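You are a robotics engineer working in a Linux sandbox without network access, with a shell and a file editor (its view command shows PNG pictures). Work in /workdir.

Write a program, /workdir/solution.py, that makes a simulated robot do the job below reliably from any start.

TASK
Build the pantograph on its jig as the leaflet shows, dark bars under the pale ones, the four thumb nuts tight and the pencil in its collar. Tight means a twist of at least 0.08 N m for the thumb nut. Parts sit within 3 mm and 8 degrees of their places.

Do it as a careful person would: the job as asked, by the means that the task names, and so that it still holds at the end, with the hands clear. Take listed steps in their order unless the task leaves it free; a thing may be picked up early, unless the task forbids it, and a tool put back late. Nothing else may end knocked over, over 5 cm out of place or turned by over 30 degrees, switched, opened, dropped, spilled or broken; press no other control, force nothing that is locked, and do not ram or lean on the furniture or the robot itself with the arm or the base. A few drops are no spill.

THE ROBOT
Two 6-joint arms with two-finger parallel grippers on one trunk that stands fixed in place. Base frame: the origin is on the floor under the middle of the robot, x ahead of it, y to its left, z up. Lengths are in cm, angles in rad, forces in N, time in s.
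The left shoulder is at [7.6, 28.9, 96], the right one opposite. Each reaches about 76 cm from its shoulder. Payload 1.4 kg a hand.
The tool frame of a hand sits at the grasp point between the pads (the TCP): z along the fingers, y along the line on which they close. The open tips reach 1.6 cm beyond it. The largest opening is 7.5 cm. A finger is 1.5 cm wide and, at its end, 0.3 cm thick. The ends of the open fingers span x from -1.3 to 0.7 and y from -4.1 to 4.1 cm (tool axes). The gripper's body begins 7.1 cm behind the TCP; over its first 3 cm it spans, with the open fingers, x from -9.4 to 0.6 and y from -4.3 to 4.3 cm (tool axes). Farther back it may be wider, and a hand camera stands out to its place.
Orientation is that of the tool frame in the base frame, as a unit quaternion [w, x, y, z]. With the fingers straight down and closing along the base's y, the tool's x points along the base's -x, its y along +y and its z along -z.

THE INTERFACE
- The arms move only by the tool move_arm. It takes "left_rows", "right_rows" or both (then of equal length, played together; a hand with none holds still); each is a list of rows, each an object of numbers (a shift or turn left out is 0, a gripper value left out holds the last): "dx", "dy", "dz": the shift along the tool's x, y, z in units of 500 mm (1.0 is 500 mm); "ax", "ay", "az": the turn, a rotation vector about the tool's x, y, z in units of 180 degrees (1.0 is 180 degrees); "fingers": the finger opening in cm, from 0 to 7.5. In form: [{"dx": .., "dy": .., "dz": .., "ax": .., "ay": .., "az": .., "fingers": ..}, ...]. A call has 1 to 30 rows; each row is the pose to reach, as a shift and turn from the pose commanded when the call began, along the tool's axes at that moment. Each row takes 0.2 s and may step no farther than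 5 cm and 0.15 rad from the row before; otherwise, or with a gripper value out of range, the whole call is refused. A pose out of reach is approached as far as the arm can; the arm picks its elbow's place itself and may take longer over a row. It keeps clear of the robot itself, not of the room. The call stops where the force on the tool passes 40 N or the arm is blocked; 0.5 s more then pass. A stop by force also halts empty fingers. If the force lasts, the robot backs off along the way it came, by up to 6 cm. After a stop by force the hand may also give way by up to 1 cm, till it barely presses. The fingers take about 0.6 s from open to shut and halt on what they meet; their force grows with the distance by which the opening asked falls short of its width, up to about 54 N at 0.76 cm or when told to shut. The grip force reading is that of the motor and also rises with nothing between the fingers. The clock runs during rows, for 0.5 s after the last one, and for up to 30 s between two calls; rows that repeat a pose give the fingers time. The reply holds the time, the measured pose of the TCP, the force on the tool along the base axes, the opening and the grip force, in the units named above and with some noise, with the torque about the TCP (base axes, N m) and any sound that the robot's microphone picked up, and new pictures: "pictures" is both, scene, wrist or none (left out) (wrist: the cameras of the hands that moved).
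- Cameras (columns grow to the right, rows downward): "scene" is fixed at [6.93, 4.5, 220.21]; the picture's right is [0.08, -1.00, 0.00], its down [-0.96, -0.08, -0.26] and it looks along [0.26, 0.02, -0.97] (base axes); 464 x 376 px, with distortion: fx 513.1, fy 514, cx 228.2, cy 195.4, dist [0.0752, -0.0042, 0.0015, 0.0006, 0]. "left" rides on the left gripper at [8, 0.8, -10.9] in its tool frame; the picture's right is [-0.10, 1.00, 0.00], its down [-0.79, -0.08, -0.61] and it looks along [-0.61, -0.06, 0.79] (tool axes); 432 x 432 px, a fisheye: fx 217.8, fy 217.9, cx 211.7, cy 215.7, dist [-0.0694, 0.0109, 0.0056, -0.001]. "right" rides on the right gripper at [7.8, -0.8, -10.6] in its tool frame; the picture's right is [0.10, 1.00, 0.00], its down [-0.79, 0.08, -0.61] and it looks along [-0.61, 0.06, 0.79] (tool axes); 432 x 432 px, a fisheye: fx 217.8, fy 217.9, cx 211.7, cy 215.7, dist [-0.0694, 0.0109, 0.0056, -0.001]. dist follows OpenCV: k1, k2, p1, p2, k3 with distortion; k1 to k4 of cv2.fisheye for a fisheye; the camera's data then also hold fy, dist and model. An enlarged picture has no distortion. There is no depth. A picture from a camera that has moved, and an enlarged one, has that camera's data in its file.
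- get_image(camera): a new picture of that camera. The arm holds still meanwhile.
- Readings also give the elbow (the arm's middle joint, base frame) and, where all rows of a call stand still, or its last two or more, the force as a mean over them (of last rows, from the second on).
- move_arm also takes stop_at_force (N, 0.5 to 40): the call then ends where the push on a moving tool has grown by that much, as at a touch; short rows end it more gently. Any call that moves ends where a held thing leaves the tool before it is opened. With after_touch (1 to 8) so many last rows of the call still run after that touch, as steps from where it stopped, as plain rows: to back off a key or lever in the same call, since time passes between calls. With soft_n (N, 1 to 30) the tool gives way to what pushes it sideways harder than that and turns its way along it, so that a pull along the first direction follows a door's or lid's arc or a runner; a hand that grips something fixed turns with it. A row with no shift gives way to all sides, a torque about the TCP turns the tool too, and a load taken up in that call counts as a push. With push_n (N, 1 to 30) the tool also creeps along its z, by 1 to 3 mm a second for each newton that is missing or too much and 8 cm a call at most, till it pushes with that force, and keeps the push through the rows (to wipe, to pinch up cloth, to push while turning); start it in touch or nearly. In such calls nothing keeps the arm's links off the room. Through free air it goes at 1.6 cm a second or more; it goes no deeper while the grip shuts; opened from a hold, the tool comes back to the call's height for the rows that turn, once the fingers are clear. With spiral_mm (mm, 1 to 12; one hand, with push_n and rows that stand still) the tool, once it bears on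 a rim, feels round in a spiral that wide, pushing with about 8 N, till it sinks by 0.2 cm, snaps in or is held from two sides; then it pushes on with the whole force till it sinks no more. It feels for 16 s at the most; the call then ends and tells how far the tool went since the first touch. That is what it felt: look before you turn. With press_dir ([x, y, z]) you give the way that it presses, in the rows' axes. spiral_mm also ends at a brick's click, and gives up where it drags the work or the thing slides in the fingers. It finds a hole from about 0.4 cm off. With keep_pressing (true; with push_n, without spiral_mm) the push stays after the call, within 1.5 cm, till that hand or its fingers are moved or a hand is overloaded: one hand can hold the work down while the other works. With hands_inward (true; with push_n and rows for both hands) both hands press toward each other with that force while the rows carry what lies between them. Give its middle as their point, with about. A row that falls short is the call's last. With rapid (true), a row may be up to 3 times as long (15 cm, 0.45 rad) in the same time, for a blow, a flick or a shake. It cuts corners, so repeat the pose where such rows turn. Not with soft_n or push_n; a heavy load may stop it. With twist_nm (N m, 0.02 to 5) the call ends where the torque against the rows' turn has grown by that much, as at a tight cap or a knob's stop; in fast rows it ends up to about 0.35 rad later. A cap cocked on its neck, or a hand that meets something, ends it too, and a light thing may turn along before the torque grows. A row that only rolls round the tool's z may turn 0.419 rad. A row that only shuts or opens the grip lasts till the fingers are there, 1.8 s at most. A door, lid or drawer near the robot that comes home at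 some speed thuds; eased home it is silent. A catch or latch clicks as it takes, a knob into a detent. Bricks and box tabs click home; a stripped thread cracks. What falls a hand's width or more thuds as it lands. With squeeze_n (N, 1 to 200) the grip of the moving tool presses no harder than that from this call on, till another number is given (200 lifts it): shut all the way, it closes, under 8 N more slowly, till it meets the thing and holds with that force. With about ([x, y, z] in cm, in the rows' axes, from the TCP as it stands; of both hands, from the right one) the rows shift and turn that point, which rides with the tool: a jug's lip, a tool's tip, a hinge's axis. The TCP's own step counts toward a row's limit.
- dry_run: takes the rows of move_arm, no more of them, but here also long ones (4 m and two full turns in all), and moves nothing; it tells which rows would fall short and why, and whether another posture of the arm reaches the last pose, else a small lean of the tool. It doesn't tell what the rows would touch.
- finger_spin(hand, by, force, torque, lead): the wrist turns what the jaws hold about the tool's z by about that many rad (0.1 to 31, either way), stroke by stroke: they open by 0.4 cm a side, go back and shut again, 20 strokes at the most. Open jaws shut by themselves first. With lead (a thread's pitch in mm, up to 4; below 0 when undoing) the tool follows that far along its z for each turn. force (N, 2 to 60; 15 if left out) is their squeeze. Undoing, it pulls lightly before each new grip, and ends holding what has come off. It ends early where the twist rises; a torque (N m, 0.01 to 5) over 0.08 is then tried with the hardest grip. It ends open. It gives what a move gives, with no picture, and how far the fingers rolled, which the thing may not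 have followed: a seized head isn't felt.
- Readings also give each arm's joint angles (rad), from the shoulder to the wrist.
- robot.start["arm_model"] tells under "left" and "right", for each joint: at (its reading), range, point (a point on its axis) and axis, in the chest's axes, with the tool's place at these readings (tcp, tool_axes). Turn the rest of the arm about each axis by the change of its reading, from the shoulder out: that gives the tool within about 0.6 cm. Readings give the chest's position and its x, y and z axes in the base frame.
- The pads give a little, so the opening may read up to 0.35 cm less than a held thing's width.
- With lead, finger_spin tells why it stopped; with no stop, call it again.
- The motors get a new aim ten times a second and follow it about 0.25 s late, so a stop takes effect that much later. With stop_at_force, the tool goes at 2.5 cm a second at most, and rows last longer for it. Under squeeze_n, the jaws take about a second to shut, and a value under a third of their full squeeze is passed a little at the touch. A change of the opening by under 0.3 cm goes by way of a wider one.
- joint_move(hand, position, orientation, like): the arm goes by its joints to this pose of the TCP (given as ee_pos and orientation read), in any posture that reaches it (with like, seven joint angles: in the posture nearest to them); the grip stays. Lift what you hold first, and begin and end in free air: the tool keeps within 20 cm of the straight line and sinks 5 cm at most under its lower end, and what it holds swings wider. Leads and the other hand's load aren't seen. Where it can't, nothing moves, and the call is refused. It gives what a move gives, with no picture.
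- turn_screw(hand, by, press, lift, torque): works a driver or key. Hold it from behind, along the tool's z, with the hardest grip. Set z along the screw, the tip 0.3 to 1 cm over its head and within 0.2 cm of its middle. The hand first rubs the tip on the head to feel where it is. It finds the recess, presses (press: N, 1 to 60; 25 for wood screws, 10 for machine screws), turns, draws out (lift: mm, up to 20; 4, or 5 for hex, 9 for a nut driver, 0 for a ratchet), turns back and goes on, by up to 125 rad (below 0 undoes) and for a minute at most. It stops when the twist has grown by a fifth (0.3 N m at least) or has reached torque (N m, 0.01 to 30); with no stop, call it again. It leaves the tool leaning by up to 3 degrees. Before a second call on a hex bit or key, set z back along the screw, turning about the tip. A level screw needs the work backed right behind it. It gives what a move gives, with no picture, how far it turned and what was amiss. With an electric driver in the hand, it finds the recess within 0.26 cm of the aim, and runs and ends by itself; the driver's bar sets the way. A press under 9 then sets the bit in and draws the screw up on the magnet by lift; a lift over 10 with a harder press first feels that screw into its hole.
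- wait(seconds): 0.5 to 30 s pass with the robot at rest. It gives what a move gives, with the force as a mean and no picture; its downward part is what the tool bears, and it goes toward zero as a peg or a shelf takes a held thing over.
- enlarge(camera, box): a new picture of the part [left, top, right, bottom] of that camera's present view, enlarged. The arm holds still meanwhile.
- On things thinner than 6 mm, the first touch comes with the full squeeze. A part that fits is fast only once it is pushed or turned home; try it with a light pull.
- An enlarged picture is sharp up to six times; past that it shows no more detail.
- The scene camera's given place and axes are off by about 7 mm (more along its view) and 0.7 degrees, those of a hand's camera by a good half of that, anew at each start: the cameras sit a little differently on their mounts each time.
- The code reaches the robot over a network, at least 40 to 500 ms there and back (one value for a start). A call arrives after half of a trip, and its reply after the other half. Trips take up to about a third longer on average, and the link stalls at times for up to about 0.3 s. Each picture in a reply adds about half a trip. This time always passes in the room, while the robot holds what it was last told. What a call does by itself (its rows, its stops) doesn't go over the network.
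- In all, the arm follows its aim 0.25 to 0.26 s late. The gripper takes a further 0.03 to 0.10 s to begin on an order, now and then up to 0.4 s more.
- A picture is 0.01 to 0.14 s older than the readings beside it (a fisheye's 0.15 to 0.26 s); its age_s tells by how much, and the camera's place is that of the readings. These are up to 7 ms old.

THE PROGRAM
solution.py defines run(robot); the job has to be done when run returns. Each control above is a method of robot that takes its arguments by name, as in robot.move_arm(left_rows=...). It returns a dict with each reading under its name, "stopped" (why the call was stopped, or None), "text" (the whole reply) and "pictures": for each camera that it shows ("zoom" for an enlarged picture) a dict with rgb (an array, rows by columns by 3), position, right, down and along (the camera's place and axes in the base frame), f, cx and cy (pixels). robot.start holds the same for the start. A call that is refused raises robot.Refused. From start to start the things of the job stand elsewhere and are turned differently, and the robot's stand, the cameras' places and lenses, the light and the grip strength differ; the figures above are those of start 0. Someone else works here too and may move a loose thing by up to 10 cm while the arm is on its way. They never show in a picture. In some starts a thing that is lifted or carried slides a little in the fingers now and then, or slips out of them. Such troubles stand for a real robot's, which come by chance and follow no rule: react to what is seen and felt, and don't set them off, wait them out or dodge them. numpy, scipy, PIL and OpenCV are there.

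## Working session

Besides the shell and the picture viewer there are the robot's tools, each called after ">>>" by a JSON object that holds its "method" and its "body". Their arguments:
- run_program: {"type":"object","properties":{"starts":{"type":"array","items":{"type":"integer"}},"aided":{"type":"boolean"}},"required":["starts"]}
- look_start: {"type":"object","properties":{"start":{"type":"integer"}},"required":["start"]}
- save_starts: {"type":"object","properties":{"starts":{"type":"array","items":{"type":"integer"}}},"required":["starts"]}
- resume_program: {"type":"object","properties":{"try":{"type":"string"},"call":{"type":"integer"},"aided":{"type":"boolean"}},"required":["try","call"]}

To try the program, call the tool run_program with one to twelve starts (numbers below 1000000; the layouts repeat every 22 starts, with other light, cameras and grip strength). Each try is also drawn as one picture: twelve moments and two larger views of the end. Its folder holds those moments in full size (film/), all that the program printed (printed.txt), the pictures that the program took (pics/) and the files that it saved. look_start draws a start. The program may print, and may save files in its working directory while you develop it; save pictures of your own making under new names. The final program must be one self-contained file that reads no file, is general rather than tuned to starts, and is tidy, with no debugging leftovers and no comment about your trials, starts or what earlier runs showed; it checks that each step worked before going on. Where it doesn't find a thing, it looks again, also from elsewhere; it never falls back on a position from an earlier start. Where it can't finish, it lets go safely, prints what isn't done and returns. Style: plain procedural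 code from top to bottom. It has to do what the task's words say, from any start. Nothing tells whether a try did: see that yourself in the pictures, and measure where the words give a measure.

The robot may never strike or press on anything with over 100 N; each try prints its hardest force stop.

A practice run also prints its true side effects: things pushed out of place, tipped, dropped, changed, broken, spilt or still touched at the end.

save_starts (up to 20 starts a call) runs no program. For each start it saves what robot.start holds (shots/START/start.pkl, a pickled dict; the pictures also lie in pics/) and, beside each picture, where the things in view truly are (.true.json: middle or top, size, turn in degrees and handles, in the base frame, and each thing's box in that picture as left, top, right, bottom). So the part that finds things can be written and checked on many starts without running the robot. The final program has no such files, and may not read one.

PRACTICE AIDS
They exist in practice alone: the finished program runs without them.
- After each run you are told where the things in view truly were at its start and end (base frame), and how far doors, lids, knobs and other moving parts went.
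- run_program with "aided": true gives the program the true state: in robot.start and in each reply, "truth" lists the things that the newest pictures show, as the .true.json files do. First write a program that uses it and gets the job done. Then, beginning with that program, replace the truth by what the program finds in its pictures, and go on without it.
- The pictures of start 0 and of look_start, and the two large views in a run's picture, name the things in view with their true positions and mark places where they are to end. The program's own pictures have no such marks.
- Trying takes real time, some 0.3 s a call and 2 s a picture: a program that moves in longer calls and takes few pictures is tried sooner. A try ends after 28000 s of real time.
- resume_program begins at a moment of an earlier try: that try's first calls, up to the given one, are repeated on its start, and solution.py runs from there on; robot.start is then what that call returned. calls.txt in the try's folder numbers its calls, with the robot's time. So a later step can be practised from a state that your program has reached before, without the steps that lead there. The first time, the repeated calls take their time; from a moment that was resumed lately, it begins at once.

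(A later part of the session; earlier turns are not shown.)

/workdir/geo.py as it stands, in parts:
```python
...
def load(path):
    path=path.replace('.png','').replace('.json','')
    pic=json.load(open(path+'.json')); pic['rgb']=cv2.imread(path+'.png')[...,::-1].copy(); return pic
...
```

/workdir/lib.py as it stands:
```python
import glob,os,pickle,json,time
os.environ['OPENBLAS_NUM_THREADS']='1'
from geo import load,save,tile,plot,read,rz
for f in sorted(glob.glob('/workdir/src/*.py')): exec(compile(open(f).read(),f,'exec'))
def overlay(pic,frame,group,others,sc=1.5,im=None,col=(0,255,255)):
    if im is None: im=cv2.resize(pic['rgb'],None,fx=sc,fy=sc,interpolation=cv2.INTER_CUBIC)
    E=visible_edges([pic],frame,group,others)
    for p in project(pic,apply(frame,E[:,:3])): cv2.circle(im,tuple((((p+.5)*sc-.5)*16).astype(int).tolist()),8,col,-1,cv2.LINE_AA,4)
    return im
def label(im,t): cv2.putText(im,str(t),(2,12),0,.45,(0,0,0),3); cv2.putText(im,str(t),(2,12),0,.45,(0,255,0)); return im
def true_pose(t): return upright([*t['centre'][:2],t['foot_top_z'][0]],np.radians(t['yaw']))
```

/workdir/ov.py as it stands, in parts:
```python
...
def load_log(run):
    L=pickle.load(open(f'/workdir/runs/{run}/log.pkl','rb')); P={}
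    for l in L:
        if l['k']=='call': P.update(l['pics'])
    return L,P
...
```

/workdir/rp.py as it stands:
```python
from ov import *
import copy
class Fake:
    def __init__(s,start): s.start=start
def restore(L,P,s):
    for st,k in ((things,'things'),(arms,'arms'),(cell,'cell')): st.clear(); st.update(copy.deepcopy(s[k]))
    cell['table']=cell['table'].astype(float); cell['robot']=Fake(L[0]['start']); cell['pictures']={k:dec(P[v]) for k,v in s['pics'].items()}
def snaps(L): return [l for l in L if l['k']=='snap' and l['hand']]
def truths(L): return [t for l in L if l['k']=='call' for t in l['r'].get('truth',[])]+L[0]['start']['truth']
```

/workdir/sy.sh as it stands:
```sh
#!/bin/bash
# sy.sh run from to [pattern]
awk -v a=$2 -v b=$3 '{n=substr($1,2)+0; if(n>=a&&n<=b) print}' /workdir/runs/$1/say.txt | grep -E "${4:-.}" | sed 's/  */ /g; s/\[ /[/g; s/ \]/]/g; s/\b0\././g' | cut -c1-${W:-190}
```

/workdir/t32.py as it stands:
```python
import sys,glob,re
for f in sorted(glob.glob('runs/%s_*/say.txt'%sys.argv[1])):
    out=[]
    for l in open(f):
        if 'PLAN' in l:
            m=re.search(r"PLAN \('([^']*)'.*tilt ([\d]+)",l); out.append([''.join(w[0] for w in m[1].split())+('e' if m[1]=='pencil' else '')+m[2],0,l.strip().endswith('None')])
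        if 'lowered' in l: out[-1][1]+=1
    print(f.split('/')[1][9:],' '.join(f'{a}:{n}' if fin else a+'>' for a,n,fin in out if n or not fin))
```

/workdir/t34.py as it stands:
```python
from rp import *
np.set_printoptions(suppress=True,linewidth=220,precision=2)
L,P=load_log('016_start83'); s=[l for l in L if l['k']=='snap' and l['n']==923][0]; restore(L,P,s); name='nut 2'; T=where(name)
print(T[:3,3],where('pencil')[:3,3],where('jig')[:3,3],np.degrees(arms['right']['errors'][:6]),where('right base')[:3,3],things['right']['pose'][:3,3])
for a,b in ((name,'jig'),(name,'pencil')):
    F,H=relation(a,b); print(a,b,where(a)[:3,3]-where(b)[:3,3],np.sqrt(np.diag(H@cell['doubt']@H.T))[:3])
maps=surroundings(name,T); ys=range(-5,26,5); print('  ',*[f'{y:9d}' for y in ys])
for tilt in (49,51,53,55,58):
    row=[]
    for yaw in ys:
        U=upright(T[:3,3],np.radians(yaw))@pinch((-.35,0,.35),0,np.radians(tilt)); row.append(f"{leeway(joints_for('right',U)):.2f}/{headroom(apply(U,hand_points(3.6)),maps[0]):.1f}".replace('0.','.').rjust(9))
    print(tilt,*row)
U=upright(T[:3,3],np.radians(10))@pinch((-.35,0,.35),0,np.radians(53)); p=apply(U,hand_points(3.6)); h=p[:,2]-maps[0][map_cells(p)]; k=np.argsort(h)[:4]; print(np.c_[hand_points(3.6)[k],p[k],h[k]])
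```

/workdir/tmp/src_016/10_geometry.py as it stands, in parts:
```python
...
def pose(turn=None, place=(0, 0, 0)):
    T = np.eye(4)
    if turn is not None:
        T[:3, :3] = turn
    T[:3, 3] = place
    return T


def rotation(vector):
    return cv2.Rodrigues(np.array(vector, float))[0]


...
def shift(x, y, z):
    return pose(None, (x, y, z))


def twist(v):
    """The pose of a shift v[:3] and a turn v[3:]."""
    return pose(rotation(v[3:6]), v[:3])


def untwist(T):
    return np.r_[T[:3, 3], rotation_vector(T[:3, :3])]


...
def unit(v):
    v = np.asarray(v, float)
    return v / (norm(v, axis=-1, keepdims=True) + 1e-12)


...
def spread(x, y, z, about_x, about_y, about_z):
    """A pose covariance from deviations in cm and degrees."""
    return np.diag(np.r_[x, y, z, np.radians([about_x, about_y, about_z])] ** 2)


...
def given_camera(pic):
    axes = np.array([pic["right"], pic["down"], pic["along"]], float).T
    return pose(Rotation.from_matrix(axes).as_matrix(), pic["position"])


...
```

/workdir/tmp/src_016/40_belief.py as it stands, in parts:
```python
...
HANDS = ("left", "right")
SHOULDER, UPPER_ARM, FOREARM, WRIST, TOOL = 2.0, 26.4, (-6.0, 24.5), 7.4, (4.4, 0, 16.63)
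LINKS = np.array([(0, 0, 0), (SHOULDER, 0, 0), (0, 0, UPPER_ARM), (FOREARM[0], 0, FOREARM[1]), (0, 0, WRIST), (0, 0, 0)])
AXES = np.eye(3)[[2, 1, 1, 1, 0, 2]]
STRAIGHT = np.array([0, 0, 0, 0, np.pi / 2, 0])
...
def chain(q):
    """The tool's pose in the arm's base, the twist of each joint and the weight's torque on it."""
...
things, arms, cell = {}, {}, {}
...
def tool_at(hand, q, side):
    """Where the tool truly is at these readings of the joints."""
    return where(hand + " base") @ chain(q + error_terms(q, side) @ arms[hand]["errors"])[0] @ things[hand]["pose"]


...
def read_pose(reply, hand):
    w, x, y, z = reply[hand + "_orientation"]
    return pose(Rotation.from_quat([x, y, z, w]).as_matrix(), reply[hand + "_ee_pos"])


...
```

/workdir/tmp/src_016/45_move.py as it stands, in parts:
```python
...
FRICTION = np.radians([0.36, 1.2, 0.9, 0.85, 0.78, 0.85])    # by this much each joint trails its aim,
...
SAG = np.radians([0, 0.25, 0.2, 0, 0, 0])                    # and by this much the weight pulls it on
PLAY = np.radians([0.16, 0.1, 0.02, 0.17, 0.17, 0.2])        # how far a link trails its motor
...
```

```bash
cd /workdir; cat > t38.py <<'E'
from rp import *
np.set_printoptions(suppress=True,linewidth=220,precision=1)
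import os
if not os.path.exists('tmp/t38.pkl'):
    D=[]
    for run in sorted(glob.glob('runs/016_*')+glob.glob('runs/015_*')):
        L,P=load_log(run[5:]); S=[l for l in L if l['k']=='snap' and not l['hand']]
        if not S: continue
        restore(L,P,S[min(len(S)-1,8)]); st=L[0]['start']; q={}; side={}; O={h:[] for h in HANDS}; jt=None
        for l in L:
            if l['n']>420: break
            if l['k']=='call':
                for t in l['r'].get('truth',[]):
                    if 'jig' in t['name'] and jt is None and l['n']>20: jt=t
            if l['k']=='send': q[l['hand']]=l['q']; side[l['hand']]=np.tanh((l['aims'][-1][0]+SAG-l['q'])/(.12*FRICTION))
            if l['k']=='obs' and l['name'] in('jig','left','right') and 'T' in l and l['met']>.45 and len(q)==2:
                h=min(HANDS,key=lambda h:norm(tool_at(h,q[h],side[h])[:3,3]-l['camera'][:3,3]))
                I=inv(l['after'])-inv(l['doubt']); v=untwist(inv(l['frame'])@l['found']); w,V=np.linalg.eigh((I+I.T)/2)
                if w.min()<1e-2: continue
                Z=l['frame']@twist(inv(I)@inv(l['after'])@v); view=unit(Z[:3,3])@Z[:3,:3]
                N=inv(I)+spread(.012,.012,.012,.1,.1,.05); N[:3,:3]+=np.outer(view,view)*((.003 if l['name']=='jig' else .01)*norm(Z[:3,3]))**2
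                O[h].append((l['name'],q[h],side[h],Z,N))
        for h in HANDS:
            if len(O[h])>25: D.append(dict(run=run[-2:],h=h,O=O[h],base=arms[h]['base'],cam=inv(read_pose(st,h))@given_camera(st['pictures'][h]),jig=true_pose(jt)))
    pickle.dump(D,open('tmp/t38.pkl','wb'))
D=pickle.load(open('tmp/t38.pkl','rb'))
# x: jig0 base6 e12 rot18 play24 sag30 tool36 cam42 slack48
def pred(d,x,o):
    nm,q,s,Z,N=o; qq=q+x[12:18]+s*(x[24:30]-PLAY)+chain(q)[2]*x[30:36]+x[48:54]
    T=chain(qq)[0]; T[:3,:3]=chain(qq+x[18:24])[0][:3,:3]
    T=d['base']@twist(x[6:12])@T@twist(x[36:42]); C=T@d['cam']@twist(x[42:48])
    return untwist(inv(Z)@inv(C)@(d['jig']@twist(x[:6]) if nm=='jig' else T))
def lin(d,x):
    A=[];b=[]
    for o in d['O']:
        r=pred(d,x,o); J=np.array([(pred(d,x+1e-5*e,o)-r)/1e-5 for e in np.eye(54)]).T
        W=inv(np.linalg.cholesky(o[4]+J[:,48:]@J[:,48:].T*np.radians(.15)**2)); A.append(W@J[:,:48]); b.append(W@(J[:,:48]@x[:48]-r))
    return np.array(A),np.array(b)
def prior(e,rot,base=(.4,.3),tool=.3,tp=.2,jig=50):
    R=np.radians; return np.r_[jig,jig,.01,R([.05,.05,5]),[base[0]]*3,R([base[1]]*2+[.1]),R(e),R(rot),R([.05]*6),R([.15]*6),tp,tp,1.5*tp,R([tool,tool,.1]),.35,.35,.5,R([.35]*3)]
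def solve(A,b,s):
    A=A.reshape(-1,48)*s; b=b.ravel(); I=np.eye(48)+A.T@A; y=np.linalg.solve(I,A.T@b)
    return y*s,.5*(norm(A@y-b)**2+y@y+np.linalg.slogdet(I)[1]),np.sqrt(np.diag(inv(I)))*s
if __name__=='__main__':
    for d in D:
        x=np.zeros(54)
        for _ in range(2): A,b=lin(d,x); x[:48]=solve(A,b,prior([2]*6,[2]*6,jig=.1))[0]
        ok=norm(A@x[:48]-b,axis=1)<6; d['A'],d['b']=A[ok],b[ok]
        x,_,sd=solve(d['A'],d['b'],prior([2]*6,[2]*6,jig=.1,base=(.15,.15)))
        print(d['run'],d['h'][0],ok.sum(),len(ok),'e',np.degrees(x[12:18]),'rot',np.degrees(x[18:24]),'tool',x[36:39],'base',x[6:9])
    print(np.degrees(sd[12:24]))
    pickle.dump(D,open('tmp/t38.pkl','wb'))
E
time python3 t38.py
```

```text
68 r 69 69 e [ 1.3  0.3 -0.1  1.5  3.6  0.4] rot [0.2 0.1 0.1 0.1 0.1 0.3] tool [0. 0. 0.] base [ 0.5  0.1 -0. ]
71 l 67 67 e [ 2.  -0.1 -0.1 -1.   5.3  1.6] rot [ 0.3 -0.  -0.  -0.   0.2  1. ] tool [ 0.   0.1 -0.2] base [-0.3  0.  -0.2]
75 r 53 53 e [ 0.2 -0.8  0.5 -0.8  0.2 -2. ] rot [ 0.2  0.2  0.2  0.2 -0.  -1.1] tool [ 0.1 -0.1 -0.1] base [ 0.  0. -0.]
77 l 41 41 e [-0.4 -0.1  0.2 -0.1 -1.4 -2.3] rot [ 0.7 -0.3 -0.3 -0.3  0.4 -1.1] tool [ 0.1 -0.2 -0.1] base [-0.1  0.1 -0. ]
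77 r 41 41 e [ 1.4 -0.2 -0.2 -0.7  3.8  1.6] rot [ 0.3 -0.1 -0.1 -0.1 -0.6  0.9] tool [ 0.   0.1 -0. ] base [-0.1 -0.1 -0. ]
78 r 70 70 e [-0.1 -0.5  0.1 -1.5 -1.  -0.6] rot [ 0.2 -0.1 -0.1 -0.1 -0.3 -0.4] tool [ 0.  -0.  -0.2] base [-0.4 -0.1 -0.2]
80 l 39 39 e [1.5 0.1 0.3 3.5 0.7 0.7] rot [-0.2  0.   0.   0.  -0.7  0.7] tool [0. 0. 0.] base [ 0.6 -0.5 -0.2]
80 r 38 38 e [ 0.3 -0.8  0.1 -2.  -0.7  0.9] rot [-0.3 -0.1 -0.1 -0.1 -0.7  0.8] tool [ 0.   0.  -0.1] base [-0.5 -0.4 -0. ]
81 l 69 69 e [ 0.6  0.3 -0.2  0.8  1.7  1.4] rot [ 0.2 -0.1 -0.1 -0.1  0.3  1.1] tool [-0.   0.  -0.1] base [ 0.1 -0.1 -0.1]
82 r 65 65 e [ 1.  -0.3 -0.4 -1.5  1.8  0.1] rot [ 0.2  0.   0.   0.  -0.3  0.4] tool [ 0.1 -0.  -0.1] base [-0.4 -0.2 -0.1]
83 r 53 53 e [ 0.3  0.5 -1.6 -2.1 -0.5  0.5] rot [-0.2 -0.1 -0.1 -0.1  0.1  0.4] tool [ 0.1  0.  -0.2] base [-1.  -0.3 -0. ]
84 l 32 32 e [-0.  -0.6 -0.  -0.1  0.5  0.7] rot [ 0.3 -0.  -0.  -0.   0.1  0.5] tool [0.1 0.  0.1] base [-0.1  0.1 -0.1]
84 r 53 53 e [ 0.5 -0.8  0.2 -1.5  0.4 -0.5] rot [-0.  -0.  -0.  -0.  -0.2 -0.1] tool [ 0.1 -0.   0. ] base [-0.3 -0.2 -0. ]
[0.3 0.3 0.5 0.3 0.5 1.3 0.2 1.6 1.6 1.6 0.5 1.3]
real	0m33.325s
user	0m33.203s
sys	0m0.112s
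```

```bash
cd /workdir; cat > t39.py <<'E'
from t38 import *
import t38
def chain2(q,dl):
    T=pose()
    for link,axis,angle in zip(LINKS+dl.reshape(6,3),AXES,q-STRAIGHT): T=T@pose(rotation(axis*angle),link)
    return T@shift(*TOOL)
R=np.radians
for d in D:
    x=np.r_[solve(d['A'],d['b'],prior([2]*6,[2]*6,jig=.1))[0],np.zeros(6)]; A,b=lin(d,x); E=[]
    for o,a in zip(d['O'],A):
        q=o[1]+x[12:18]; dp=np.array([(chain2(q,e*1e-3)-chain2(q,0*e))[:3,3]/1e-3 for e in np.eye(18)]).T
        E.append(a[:,6:9]@dp)
    ok=norm(A@x[:48]-b,axis=1)<6; d['A2'],d['b']=np.concatenate([A,np.array(E)],2)[ok],b[ok]
pickle.dump(D,open('tmp/t39.pkl','wb'))
E
python3 t39.py; cat > t40.py <<'E'
from t38 import *
D=pickle.load(open('tmp/t39.pkl','rb'))
def solve(A,b,s):
    A=A.reshape(-1,66)*s; b=b.ravel(); I=np.eye(66)+A.T@A; y=np.linalg.solve(I,A.T@b)
    return y*s,.5*(norm(A@y-b)**2+y@y+np.linalg.slogdet(I)[1]),np.sqrt(np.diag(inv(I)))*s
def ev(label,e,rot,base,links={},show=False,**k):
    l=np.full(18,1e-4)
    for i,v in links.items(): l[3*i:3*i+3]=v
    s=np.r_[prior(e,rot,base=base,jig=.06,**k),l]; out=[solve(d['A2'],d['b'],s) for d in D]
    print(label.ljust(22),round(sum(o[1] for o in out)),np.round([o[1] for o in out]).astype(int))
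    if show:
        for d,(x,_,sd) in zip(D,out): print(d['run'],d['h'][0],np.degrees(x[12:18]),np.degrees(x[18:24]) if rot[0]>.01 else '',x[6:9],*[x[48+3*i:51+3*i] for i in links])
Z=[1e-3]*6; E=[1,.6,.6,2,2.5,2]
if __name__=='__main__':
    ev('current',[2]*6,Z,(.4,.3)); ev('base .8',E,Z,(.8,.3)); ev('no base',E,Z,(.03,.03)); ev('no base e3',[3]*6,Z,(.03,.03)); ev('no base rot',E,[2]*6,(.03,.03)); ev('rot only',[.4]*6,[2]*6,(.1,.1))
    for i in range(1,6): ev(f'link {i}',E,Z,(.03,.03),{i:.8})
    ev('links',E,Z,(.03,.03),{i:.5 for i in range(1,6)},True)
E
python3 t40.py
```

```text
current                1468 [128 130 110 100  97 122 101  97 115 118 168  80 103]
base .8                1439 [126 127 110  98  95 119  96  94 114 116 163  79 102]
no base                2181 [191 170 120 135 112 165 257 170 158 147 360  80 115]
no base e3             2215 [194 171 124 137 115 168 257 172 161 151 363  84 118]
no base rot            2092 [188 170 124 123 110 161 235 153 161 150 316  84 118]
rot only               1934 [182 211 116 112 123 144 189 130 143 142 248  79 114]
link 1                 1978 [183 170 125 124 109 154 231 143 159 142 242  83 114]
link 2                 2054 [186 174 124 129 112 161 233 155 158 140 281  84 115]
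link 3                 2060 [186 175 123 126 110 166 237 155 158 149 274  84 116]
link 4                 2092 [187 172 123 124 110 161 235 155 157 149 320  83 116]
link 5                 2098 [187 172 123 124 113 161 236 154 160 150 320  83 116]
links                  2033 [191 178 128 129 112 162 231 149 160 143 243  87 120]
68 r [1.4 0.2 0.1 1.3 3.8 0.6]  [ 0.1  0.  -0. ] [ 0.2 -0.  -0.1] [-0.1 -0.   0.1] [-0.3 -0.  -0. ] [-0. -0.  0.] [-0.  0. -0.]
71 l [ 2.2 -0.3 -0.2 -0.8  5.3  2.5]  [-0.1  0.  -0. ] [-0.3 -0.  -0.2] [-0.1 -0.   0. ] [-0.  -0.   0.1] [ 0.  -0.  -0.1] [ 0.  -0.  -0.1]
75 r [ 0.1 -0.3 -0.1 -0.6  0.4 -3.4]  [ 0.  0. -0.] [-0.2 -0.  -0. ] [-0.3 -0.   0. ] [-0.2 -0.   0.2] [-0.1 -0.  -0.2] [-0.1  0.2 -0. ]
77 l [-0.2 -0.1 -0.1 -0.7 -1.3 -3.8]  [-0.  0. -0.] [-0.3 -0.1 -0.1] [-0.1 -0.1  0.1] [ 0.1 -0.1 -0. ] [ 0.1 -0.1 -0.2] [0.1 0.2 0.1]
77 r [ 1.3 -0.2 -0.2 -1.   3.5  2.2]  [-0. -0. -0.] [-0.4 -0.  -0.2] [-0.1 -0.   0.1] [-0.1 -0.  -0.1] [-0.1 -0.  -0.4] [-0.1  0.   0.2]
78 r [-0.1 -0.4 -0.3 -1.7 -1.1 -1.1]  [-0.1 -0.  -0. ] [-0.5 -0.1 -0.1] [-0.2 -0.1  0. ] [-0.1 -0.1  0.1] [ 0.  -0.1  0.1] [ 0.   0.1 -0.2]
80 l [ 2.2  0.4  0.2  3.1 -0.4  2.3]  [ 0.1 -0.1 -0. ] [ 0.5 -0.2 -0.3] [-0.2 -0.2  0.3] [-0.3 -0.2 -0.2] [ 0.  -0.2  0.3] [ 0.   0.1 -0.2]
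80 r [ 0.3 -0.4 -0.2 -2.2 -1.4  1.9]  [-0.1 -0.  -0. ] [-0.6 -0.1 -0.1] [-0.3 -0.1 -0.1] [ 0.  -0.1 -0.1] [ 0.  -0.1  0.3] [ 0.   0.  -0.3]
81 l [1.1 0.1 0.  0.5 1.5 2.8]  [ 0. -0. -0.] [ 0.2 -0.2 -0.1] [ 0.1 -0.2  0.2] [-0.1 -0.2 -0.1] [ 0.2 -0.2 -0.4] [0.2 0.3 0.2]
82 r [ 1.  -0.5 -0.3 -1.6  1.6  0.4]  [-0. -0.  0.] [-0.6 -0.   0. ] [-0.2 -0.  -0.2] [-0.2 -0.   0.2] [-0.1 -0.  -0.2] [-0.1 -0.1  0.2]
83 r [ 0.2 -0.4 -0.4 -2.2 -0.5  0.9]  [-0.1 -0.  -0. ] [-0.9  0.  -0.4] [ 0.1  0.  -0.2] [-0.1  0.  -0.3] [-0.1  0.   0.2] [-0.1  0.  -0.3]
84 l [-0.  -0.3 -0.2 -0.5  0.4  0.9]  [-0.  0. -0.] [-0.2  0.1 -0.2] [-0.2  0.1  0. ] [-0.2  0.1  0.1] [0.  0.1 0. ] [ 0.  -0.2 -0. ]
84 r [ 0.5 -0.4 -0.2 -1.7  0.3 -0.6]  [-0. -0.  0.] [-0.4 -0.   0. ] [-0.2 -0.  -0. ] [-0.1 -0.   0. ] [ 0.  -0.   0.4] [ 0.   0.  -0.2]
```

```bash
cd /workdir; python3 t34.py; W=170 ./sy.sh 016_start75 0 9999 'ident.*long dark|PLAN|TROUBLE' | head -30
```

```text
[ 75.39 -37.82  74.  ] [ 67.63 -39.57  74.5 ] [ 53.3  -14.17  73.99] [ 0.22  0.94 -1.17 -2.84 -0.62  1.16] [  5.38 -30.19  96.12] [ 0.06 -0.01 -0.05]
nut 2 jig [ 22.09 -23.65   0.01] [0.11 0.1  0.03]
nut 2 pencil [ 7.76  1.75 -0.5 ] [0.66 0.4  0.15]
          -5         0         5        10        15        20        25
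49  -.29/-.1  -.29/-.1   -.29/.2   -.29/.4   -.29/.4   -.29/.2  -.29/-.1
51  -.09/-.3 -.13/-4.2  -.29/-.0   -.29/.3   -.29/.3  -.29/-.0 -.29/-4.2
53  .09/-4.4  .07/-4.4   .01/-.5  -.10/-.2   -.29/.0  -.29/-.5 -.29/-4.4
55  .20/-4.7  .18/-4.7   .14/-.7   .07/-.4  -.06/-.4  -.29/-.7 -.29/-4.9
58  .33/-5.3  .31/-5.3   .28/-.9   .22/-.9   .14/-.9  -.01/-.9 -.29/-5.3
[[  1.2   -1.8   -4.95  69.82 -40.63  77.77  -0.21]
 [  1.25   1.8   -5.45  68.77 -37.16  78.04   0.05]
 [  1.25  -1.8   -5.45  69.4  -40.7   78.04   0.05]
 [  1.2   -1.05  -5.8   69.02 -40.01  78.29   0.3 ]]
[29 53s] ident r long dark bar | long dark bar True [40.2 25.5 75.6] [.59] [40.9 28.3 73.5] [173. 2.] ([44.4, 25.1], [75.4, 76.0], -7.0, 0)
[62 114s] PLAN ('post', ('apex',)) ('post 2', 'right', 3) 1.9 tilt 22.0 [. .362 2.94] None
[96 161s] PLAN ('post', ('left',)) ('post 3', 'right', 2) 1.3 tilt 16.0 [. .288 2.94] None
[128 210s] TROUBLE post 3 has moved in the fingers
[159 256s] PLAN ('post', ('right',)) ('post 1', 'right', 0) .7 tilt .0 [. .1 2.85] None
[194 303s] PLAN ('post', ('base',)) ('post 0', 'right', 0) .2 tilt .0 [.1 -. 2.85] None
[231 350s] PLAN ('long dark bar', ('anchor', 'left', 'apex')) ('long dark bar', 'left', 0) inf tilt 2.0 [-8.5 . 1.66] None
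[231 350s] TROUBLE no long dark bar can be brought to its seat
[240 359s] PLAN ('long dark bar', ('anchor', 'left', 'apex')) ('long dark bar', 'left', 0) inf tilt 2.0 [-8.5 . 1.66] None
[240 359s] TROUBLE no long dark bar can be brought to its seat
[247 362s] PLAN ('long dark bar', ('anchor', 'left', 'apex')) ('long dark bar', 'left', 0) inf tilt 2.0 [-8.5 . 1.66] None
[247 362s] TROUBLE no long dark bar can be brought to its seat
[254 365s] PLAN ('long dark bar', ('anchor', 'left', 'apex')) ('long dark bar', 'left', 0) inf tilt 2.0 [-8.5 . 1.66] None
[254 365s] TROUBLE no long dark bar can be brought to its seat
[261 368s] PLAN ('long dark bar', ('anchor', 'left', 'apex')) ('long dark bar', 'left', 0) inf tilt 2.0 [-8.5 . 1.66] None
[261 368s] TROUBLE no long dark bar can be brought to its seat
[268 372s] PLAN ('long dark bar', ('anchor', 'left', 'apex')) ('long dark bar', 'left', 0) inf tilt 2.0 [-8.5 . 1.66] None
[268 372s] TROUBLE no long dark bar can be brought to its seat
[275 375s] PLAN ('long dark bar', ('anchor', 'left', 'apex')) ('long dark bar', 'left', 0) inf tilt 2.0 [-8.5 . 1.66] None
[275 375s] TROUBLE no long dark bar can be brought to its seat
[282 378s] PLAN ('long dark bar', ('anchor', 'left', 'apex')) ('long dark bar', 'left', 0) inf tilt 2.0 [-8.5 . 1.66] None
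[282 378s] TROUBLE no long dark bar can be brought to its seat
[289 381s] PLAN ('long dark bar', ('anchor', 'left', 'apex')) ('long dark bar', 'left', 0) inf tilt 2.0 [-8.5 . 1.66] None
[289 381s] TROUBLE no long dark bar can be brought to its seat
```

```bash
cd /workdir; ls runs/016_start83 runs/016_start83/film | head -30
```

```text
runs/016_start83:
calls.txt
film
film.png
log.pkl
pics
printed.txt
say.txt
solution.py

runs/016_start83/film:
00_0s.png
01_46s.png
02_98s.png
03_160s.png
04_257s.png
05_400s.png
06_666s.png
07_824s.png
08_1015s.png
09_1250s.png
10_1546s.png
11_1819s.png
```

```bash
cd /workdir; grep -h UNSEEN runs/016_*/say.txt | sed 's/  */ /g' | cut -c1-120 | head -40; python3 t32.py 016 | cut -c1-200
```

```text
[230 366s] obs r post 3 UNSEEN met [0.] d [-0. 0. 0.] [-0. 0. 0.] chi 0.0 at [ 55.34 -16.29 75.2 ]
[231 366s] obs r post 2 UNSEEN met [0.] d [0. 0. 0.] [ 0. -0. -0.] chi 0.0 at [ 63.23 -24.23 75.2 ]
[268 414s] obs r post 1 UNSEEN met [0.] d [-0. -0. 0.] [-0. 0. 0.] chi 0.0 at [ 55.02 -31.89 75.19]
[310 471s] obs r post 3 UNSEEN met [0.] d [-0. -0. 0.] [-0. 0. -0.] chi 0.0 at [ 55.35 -16.29 75.2 ]
[372 573s] obs r post 2 UNSEEN met [0.] d [0. 0. 0.] [-0. 0. 0.] chi 0.0 at [ 63.28 -24.22 75.2 ]
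[373 573s] obs r post 1 UNSEEN met [0.21] d [-0.01 0. 0.01] [-0. 0. -0.] chi 0.1 at [ 55.09 -31.87 75.19]
[574 970s] obs r nut 2 UNSEEN met [0.02 0.02 0.02] d [-0.04 -0.02 -0.06] [ 0. -0.1 0. ] chi 0.8 at [ 44.27 -53.25 74. ]
[238 467s] obs l post 3 UNSEEN met [0.18] d [0.07 0. 0.09] [0.2 0.2 0.1] chi 1.3 at [46.18 34.41 75.2 ]
[311 582s] obs l post 3 UNSEEN met [0.] d [0. 0. 0.] [-0. -0. 0.] chi 0.0 at [46.2 34.4 75.2]
[312 582s] obs l post 2 UNSEEN met [0.] d [-0. 0. 0.] [0. 0. 0.] chi 0.0 at [38.06 26.67 75.19]
[348 642s] obs l post 0 UNSEEN met [0.] d [-0. -0. 0.] [ 0. -0. 0.] chi 0.0 at [54.15 26.52 75.19]
[349 642s] obs l post 1 UNSEEN met [0.] d [ 0. -0. 0.] [ 0. 0. -0.] chi 0.0 at [46.04 18.84 75.19]
[128 210s] obs r post 3 UNSEEN met [0.34 0.34 0.34] d [-0. -0.03 -0.04] [ 0.2 -0.1 0.2] chi 0.5 at [45.43 3.67 78.94]
[257 435s] obs l post 0 UNSEEN met [0.] d [ 0. -0. 0.] [-0. -0. -0.] chi 0.0 at [51.76 -7.81 75.19]
[299 493s] obs l post 1 UNSEEN met [0.] d [ 0. -0. 0.] [ 0. -0. -0.] chi 0.0 at [60.02 -0.33 75.19]
[367 598s] obs r post 1 UNSEEN met [0.] d [0. 0. 0.] [-0. -0. 0.] chi 0.0 at [60.02 -0.33 75.19]
[403 653s] obs l post 2 UNSEEN met [0.] d [-0. 0. -0.] [-0. 0. 0.] chi 0.0 at [43.96 0.19 75.2 ]
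[404 653s] obs l post 3 UNSEEN met [0.] d [ 0. -0. 0.] [0. 0. 0.] chi 0.0 at [52.21 7.68 75.2 ]
[205 343s] obs r post 3 UNSEEN met [0.] d [-0. -0. 0.] [0. 0. 0.] chi 0.0 at [ 49.39 -26.65 75.18]
[273 462s] obs r post 2 UNSEEN met [0.] d [ 0. -0. -0.] [-0. -0. 0.] chi 0.0 at [ 57.7 -19.2 75.19]
[290 486s] obs r short dark bar UNSEEN met [0.26 0.4 0.24] d [-0.03 -0.08 -0. ] [-0.1 -0. -0. ] chi 1.3 at [ 53.84 -15.1
[311 520s] obs r post 2 UNSEEN met [0.] d [-0. 0. 0.] [ 0. 0. -0.] chi 0.0 at [ 57.7 -19.21 75.19]
[372 617s] obs r post 0 UNSEEN met [0.] d [-0. -0. 0.] [-0. 0. -0.] chi 0.0 at [ 50.02 -11.03 75.2 ]
[900 1767s] obs r jig UNSEEN met [0. 0. 0.] d [ 0. -0. 0.] [ 0. -0. -0.] chi 0.0 at [ 50.19 -18.87 73.99]
[941 1825s] obs r pencil UNSEEN met [0. 0. 0.] d [ 0. -0. 0.] [ 0. -0. 0.] chi 0.0 at [58.34 -3.61 76. ]
[158 236s] obs r jig UNSEEN met [0. 0. 0.] d [ 0. 0. -0.] [-0. -0. 0.] chi 0.0 at [44.99 -1.4 74. ]
[226 334s] obs l post 0 UNSEEN met [0.29] d [0. 0.02 0.03] [-0.1 0.1 -0. ] chi 0.4 at [45.27 6.46 75.2 ]
[227 334s] obs l post 3 UNSEEN met [0.19] d [-0.04 -0.02 -0.05] [-0.1 0. 0.1] chi 0.4 at [53.59 -1.04 75.19]
[272 389s] obs l post 2 UNSEEN met [0.] d [0. 0. 0.] [-0. -0. -0.] chi 0.0 at [45.87 -9.21 75.19]
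[314 439s] obs l post 0 UNSEEN met [0.] d [0. 0. 0.] [-0. -0. 0.] chi 0.0 at [45.31 6.45 75.2 ]
[315 439s] obs l post 1 UNSEEN met [0.] d [-0. 0. 0.] [ 0. -0. -0.] chi 0.0 at [37.55 -1.67 75.2 ]
[406 578s] obs r post 3 UNSEEN met [0.] d [ 0. -0. 0.] [-0. 0. -0.] chi 0.0 at [53.61 -1.04 75.19]
[407 578s] obs r post 2 UNSEEN met [0.] d [0. 0. 0.] [-0. 0. 0.] chi 0.0 at [45.88 -9.21 75.19]
[412 650s] obs l post 3 UNSEEN met [0.] d [-0. 0. 0.] [ 0. -0. 0.] chi 0.0 at [56.5 15.29 75.19]
[475 751s] obs r post 0 UNSEEN met [0.] d [-0. -0. 0.] [-0. 0. -0.] chi 0.0 at [64.72 7.5 75.19]
[476 751s] obs r post 2 UNSEEN met [0.07] d [-0.11 0.02 0.08] [ 0.3 -0.3 0.1] chi 1.4 at [56.79 -0.27 75.19]
[492 774s] obs r jig UNSEEN met [0.33 0.32 0.32] d [0. 0.01 0.05] [ 0. -0. 0.] chi 0.7 at [56.2 7.5 73.99]
[257 388s] obs r post 2 UNSEEN met [0.32 0.32 0.33] d [0.04 0. 0.04] [-0.1 0.1 -0.4] chi 0.6 at [47.41 -7.69 79.27]
[269 402s] obs r post 2 UNSEEN met [0.32 0.33 0.32] d [0.04 0.01 0.06] [ 0. 0.5 -0.1] chi 0.7 at [47.9 -8.13 78.71]
[334 492s] obs l post 1 UNSEEN met [0.] d [0.01 0. 0.01] [ 0. 0. -0.] chi 0.1 at [56.25 0.39 75.19]
68 p28:1 p16:1 p8:1 p46> p0:1 ldb22:1 sdb32:1 spb27:1 lpb2> lpb8:1 n28:1 n16:1 n8:1 n33:1 pe53:1
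71 p8:1 p0:1 p33:1 p42> p0:1 ldb2:1 sdb16:1 spb2:1 lpb8:1 n8:1 n8:1 n8:1 n22:1 pe38:1
75 p22:1 p16:2 p0:1 p0:1
77 p8:1 p8:1 p0> p16:1 p38:2 ldb16:2 sdb16:1 spb9> spb16:1 lpb8:1 n8:1 n16:1 n22:1 n33:1 pe58:1
78 p0:1 p8:1 p8:1 p16:1 ldb22:1 sdb1> sdb8:1 spb28:1 lpb28:1 n0:1 n8:1 n22:1 n33:1 pe46:1
80 p22:1 p28:1 p22:1 p44> p0:1 ldb1:1 sdb7:1 spb0:1 lpb0> lpb8:1 n22:1 n8:2 n8:1 n33:1 pe22:1
81 p38:7 p16:1 p28:1 p28:1 ldb8:1 sdb16:1 spb8:1 lpb8> lpb16:1 n38:1 n22> n16:1 n42:1 n51> n8:1 pe28:1
82 p38:6 p33:1 p16:1 p16:1 ldb16:1 sdb28:1 spb23> spb16:1 lpb8> lpb16:2 n38:2 n28:2 n16:1 n8:1
83 p28:1 p16:1 p8:1 p49> p8:1 ldb22:1 sdb8> sdb8:1 spb16> spb8:1 lpb9> lpb8:1 n28:4 n22:1 n38:1
84 p33:1 p28:2 p8:1 p33:1 ldb8:1 sdb16:1 spb1:1 lpb8> lpb8:1 n33:2 n16:1 n16:1 n53> n8:1 pe16:1
```

```bash
cd /workdir; python3 ov.py 016_start75 3 0.8 128:post 016_start82 257:post 269:post
```

```text
(no output)
```

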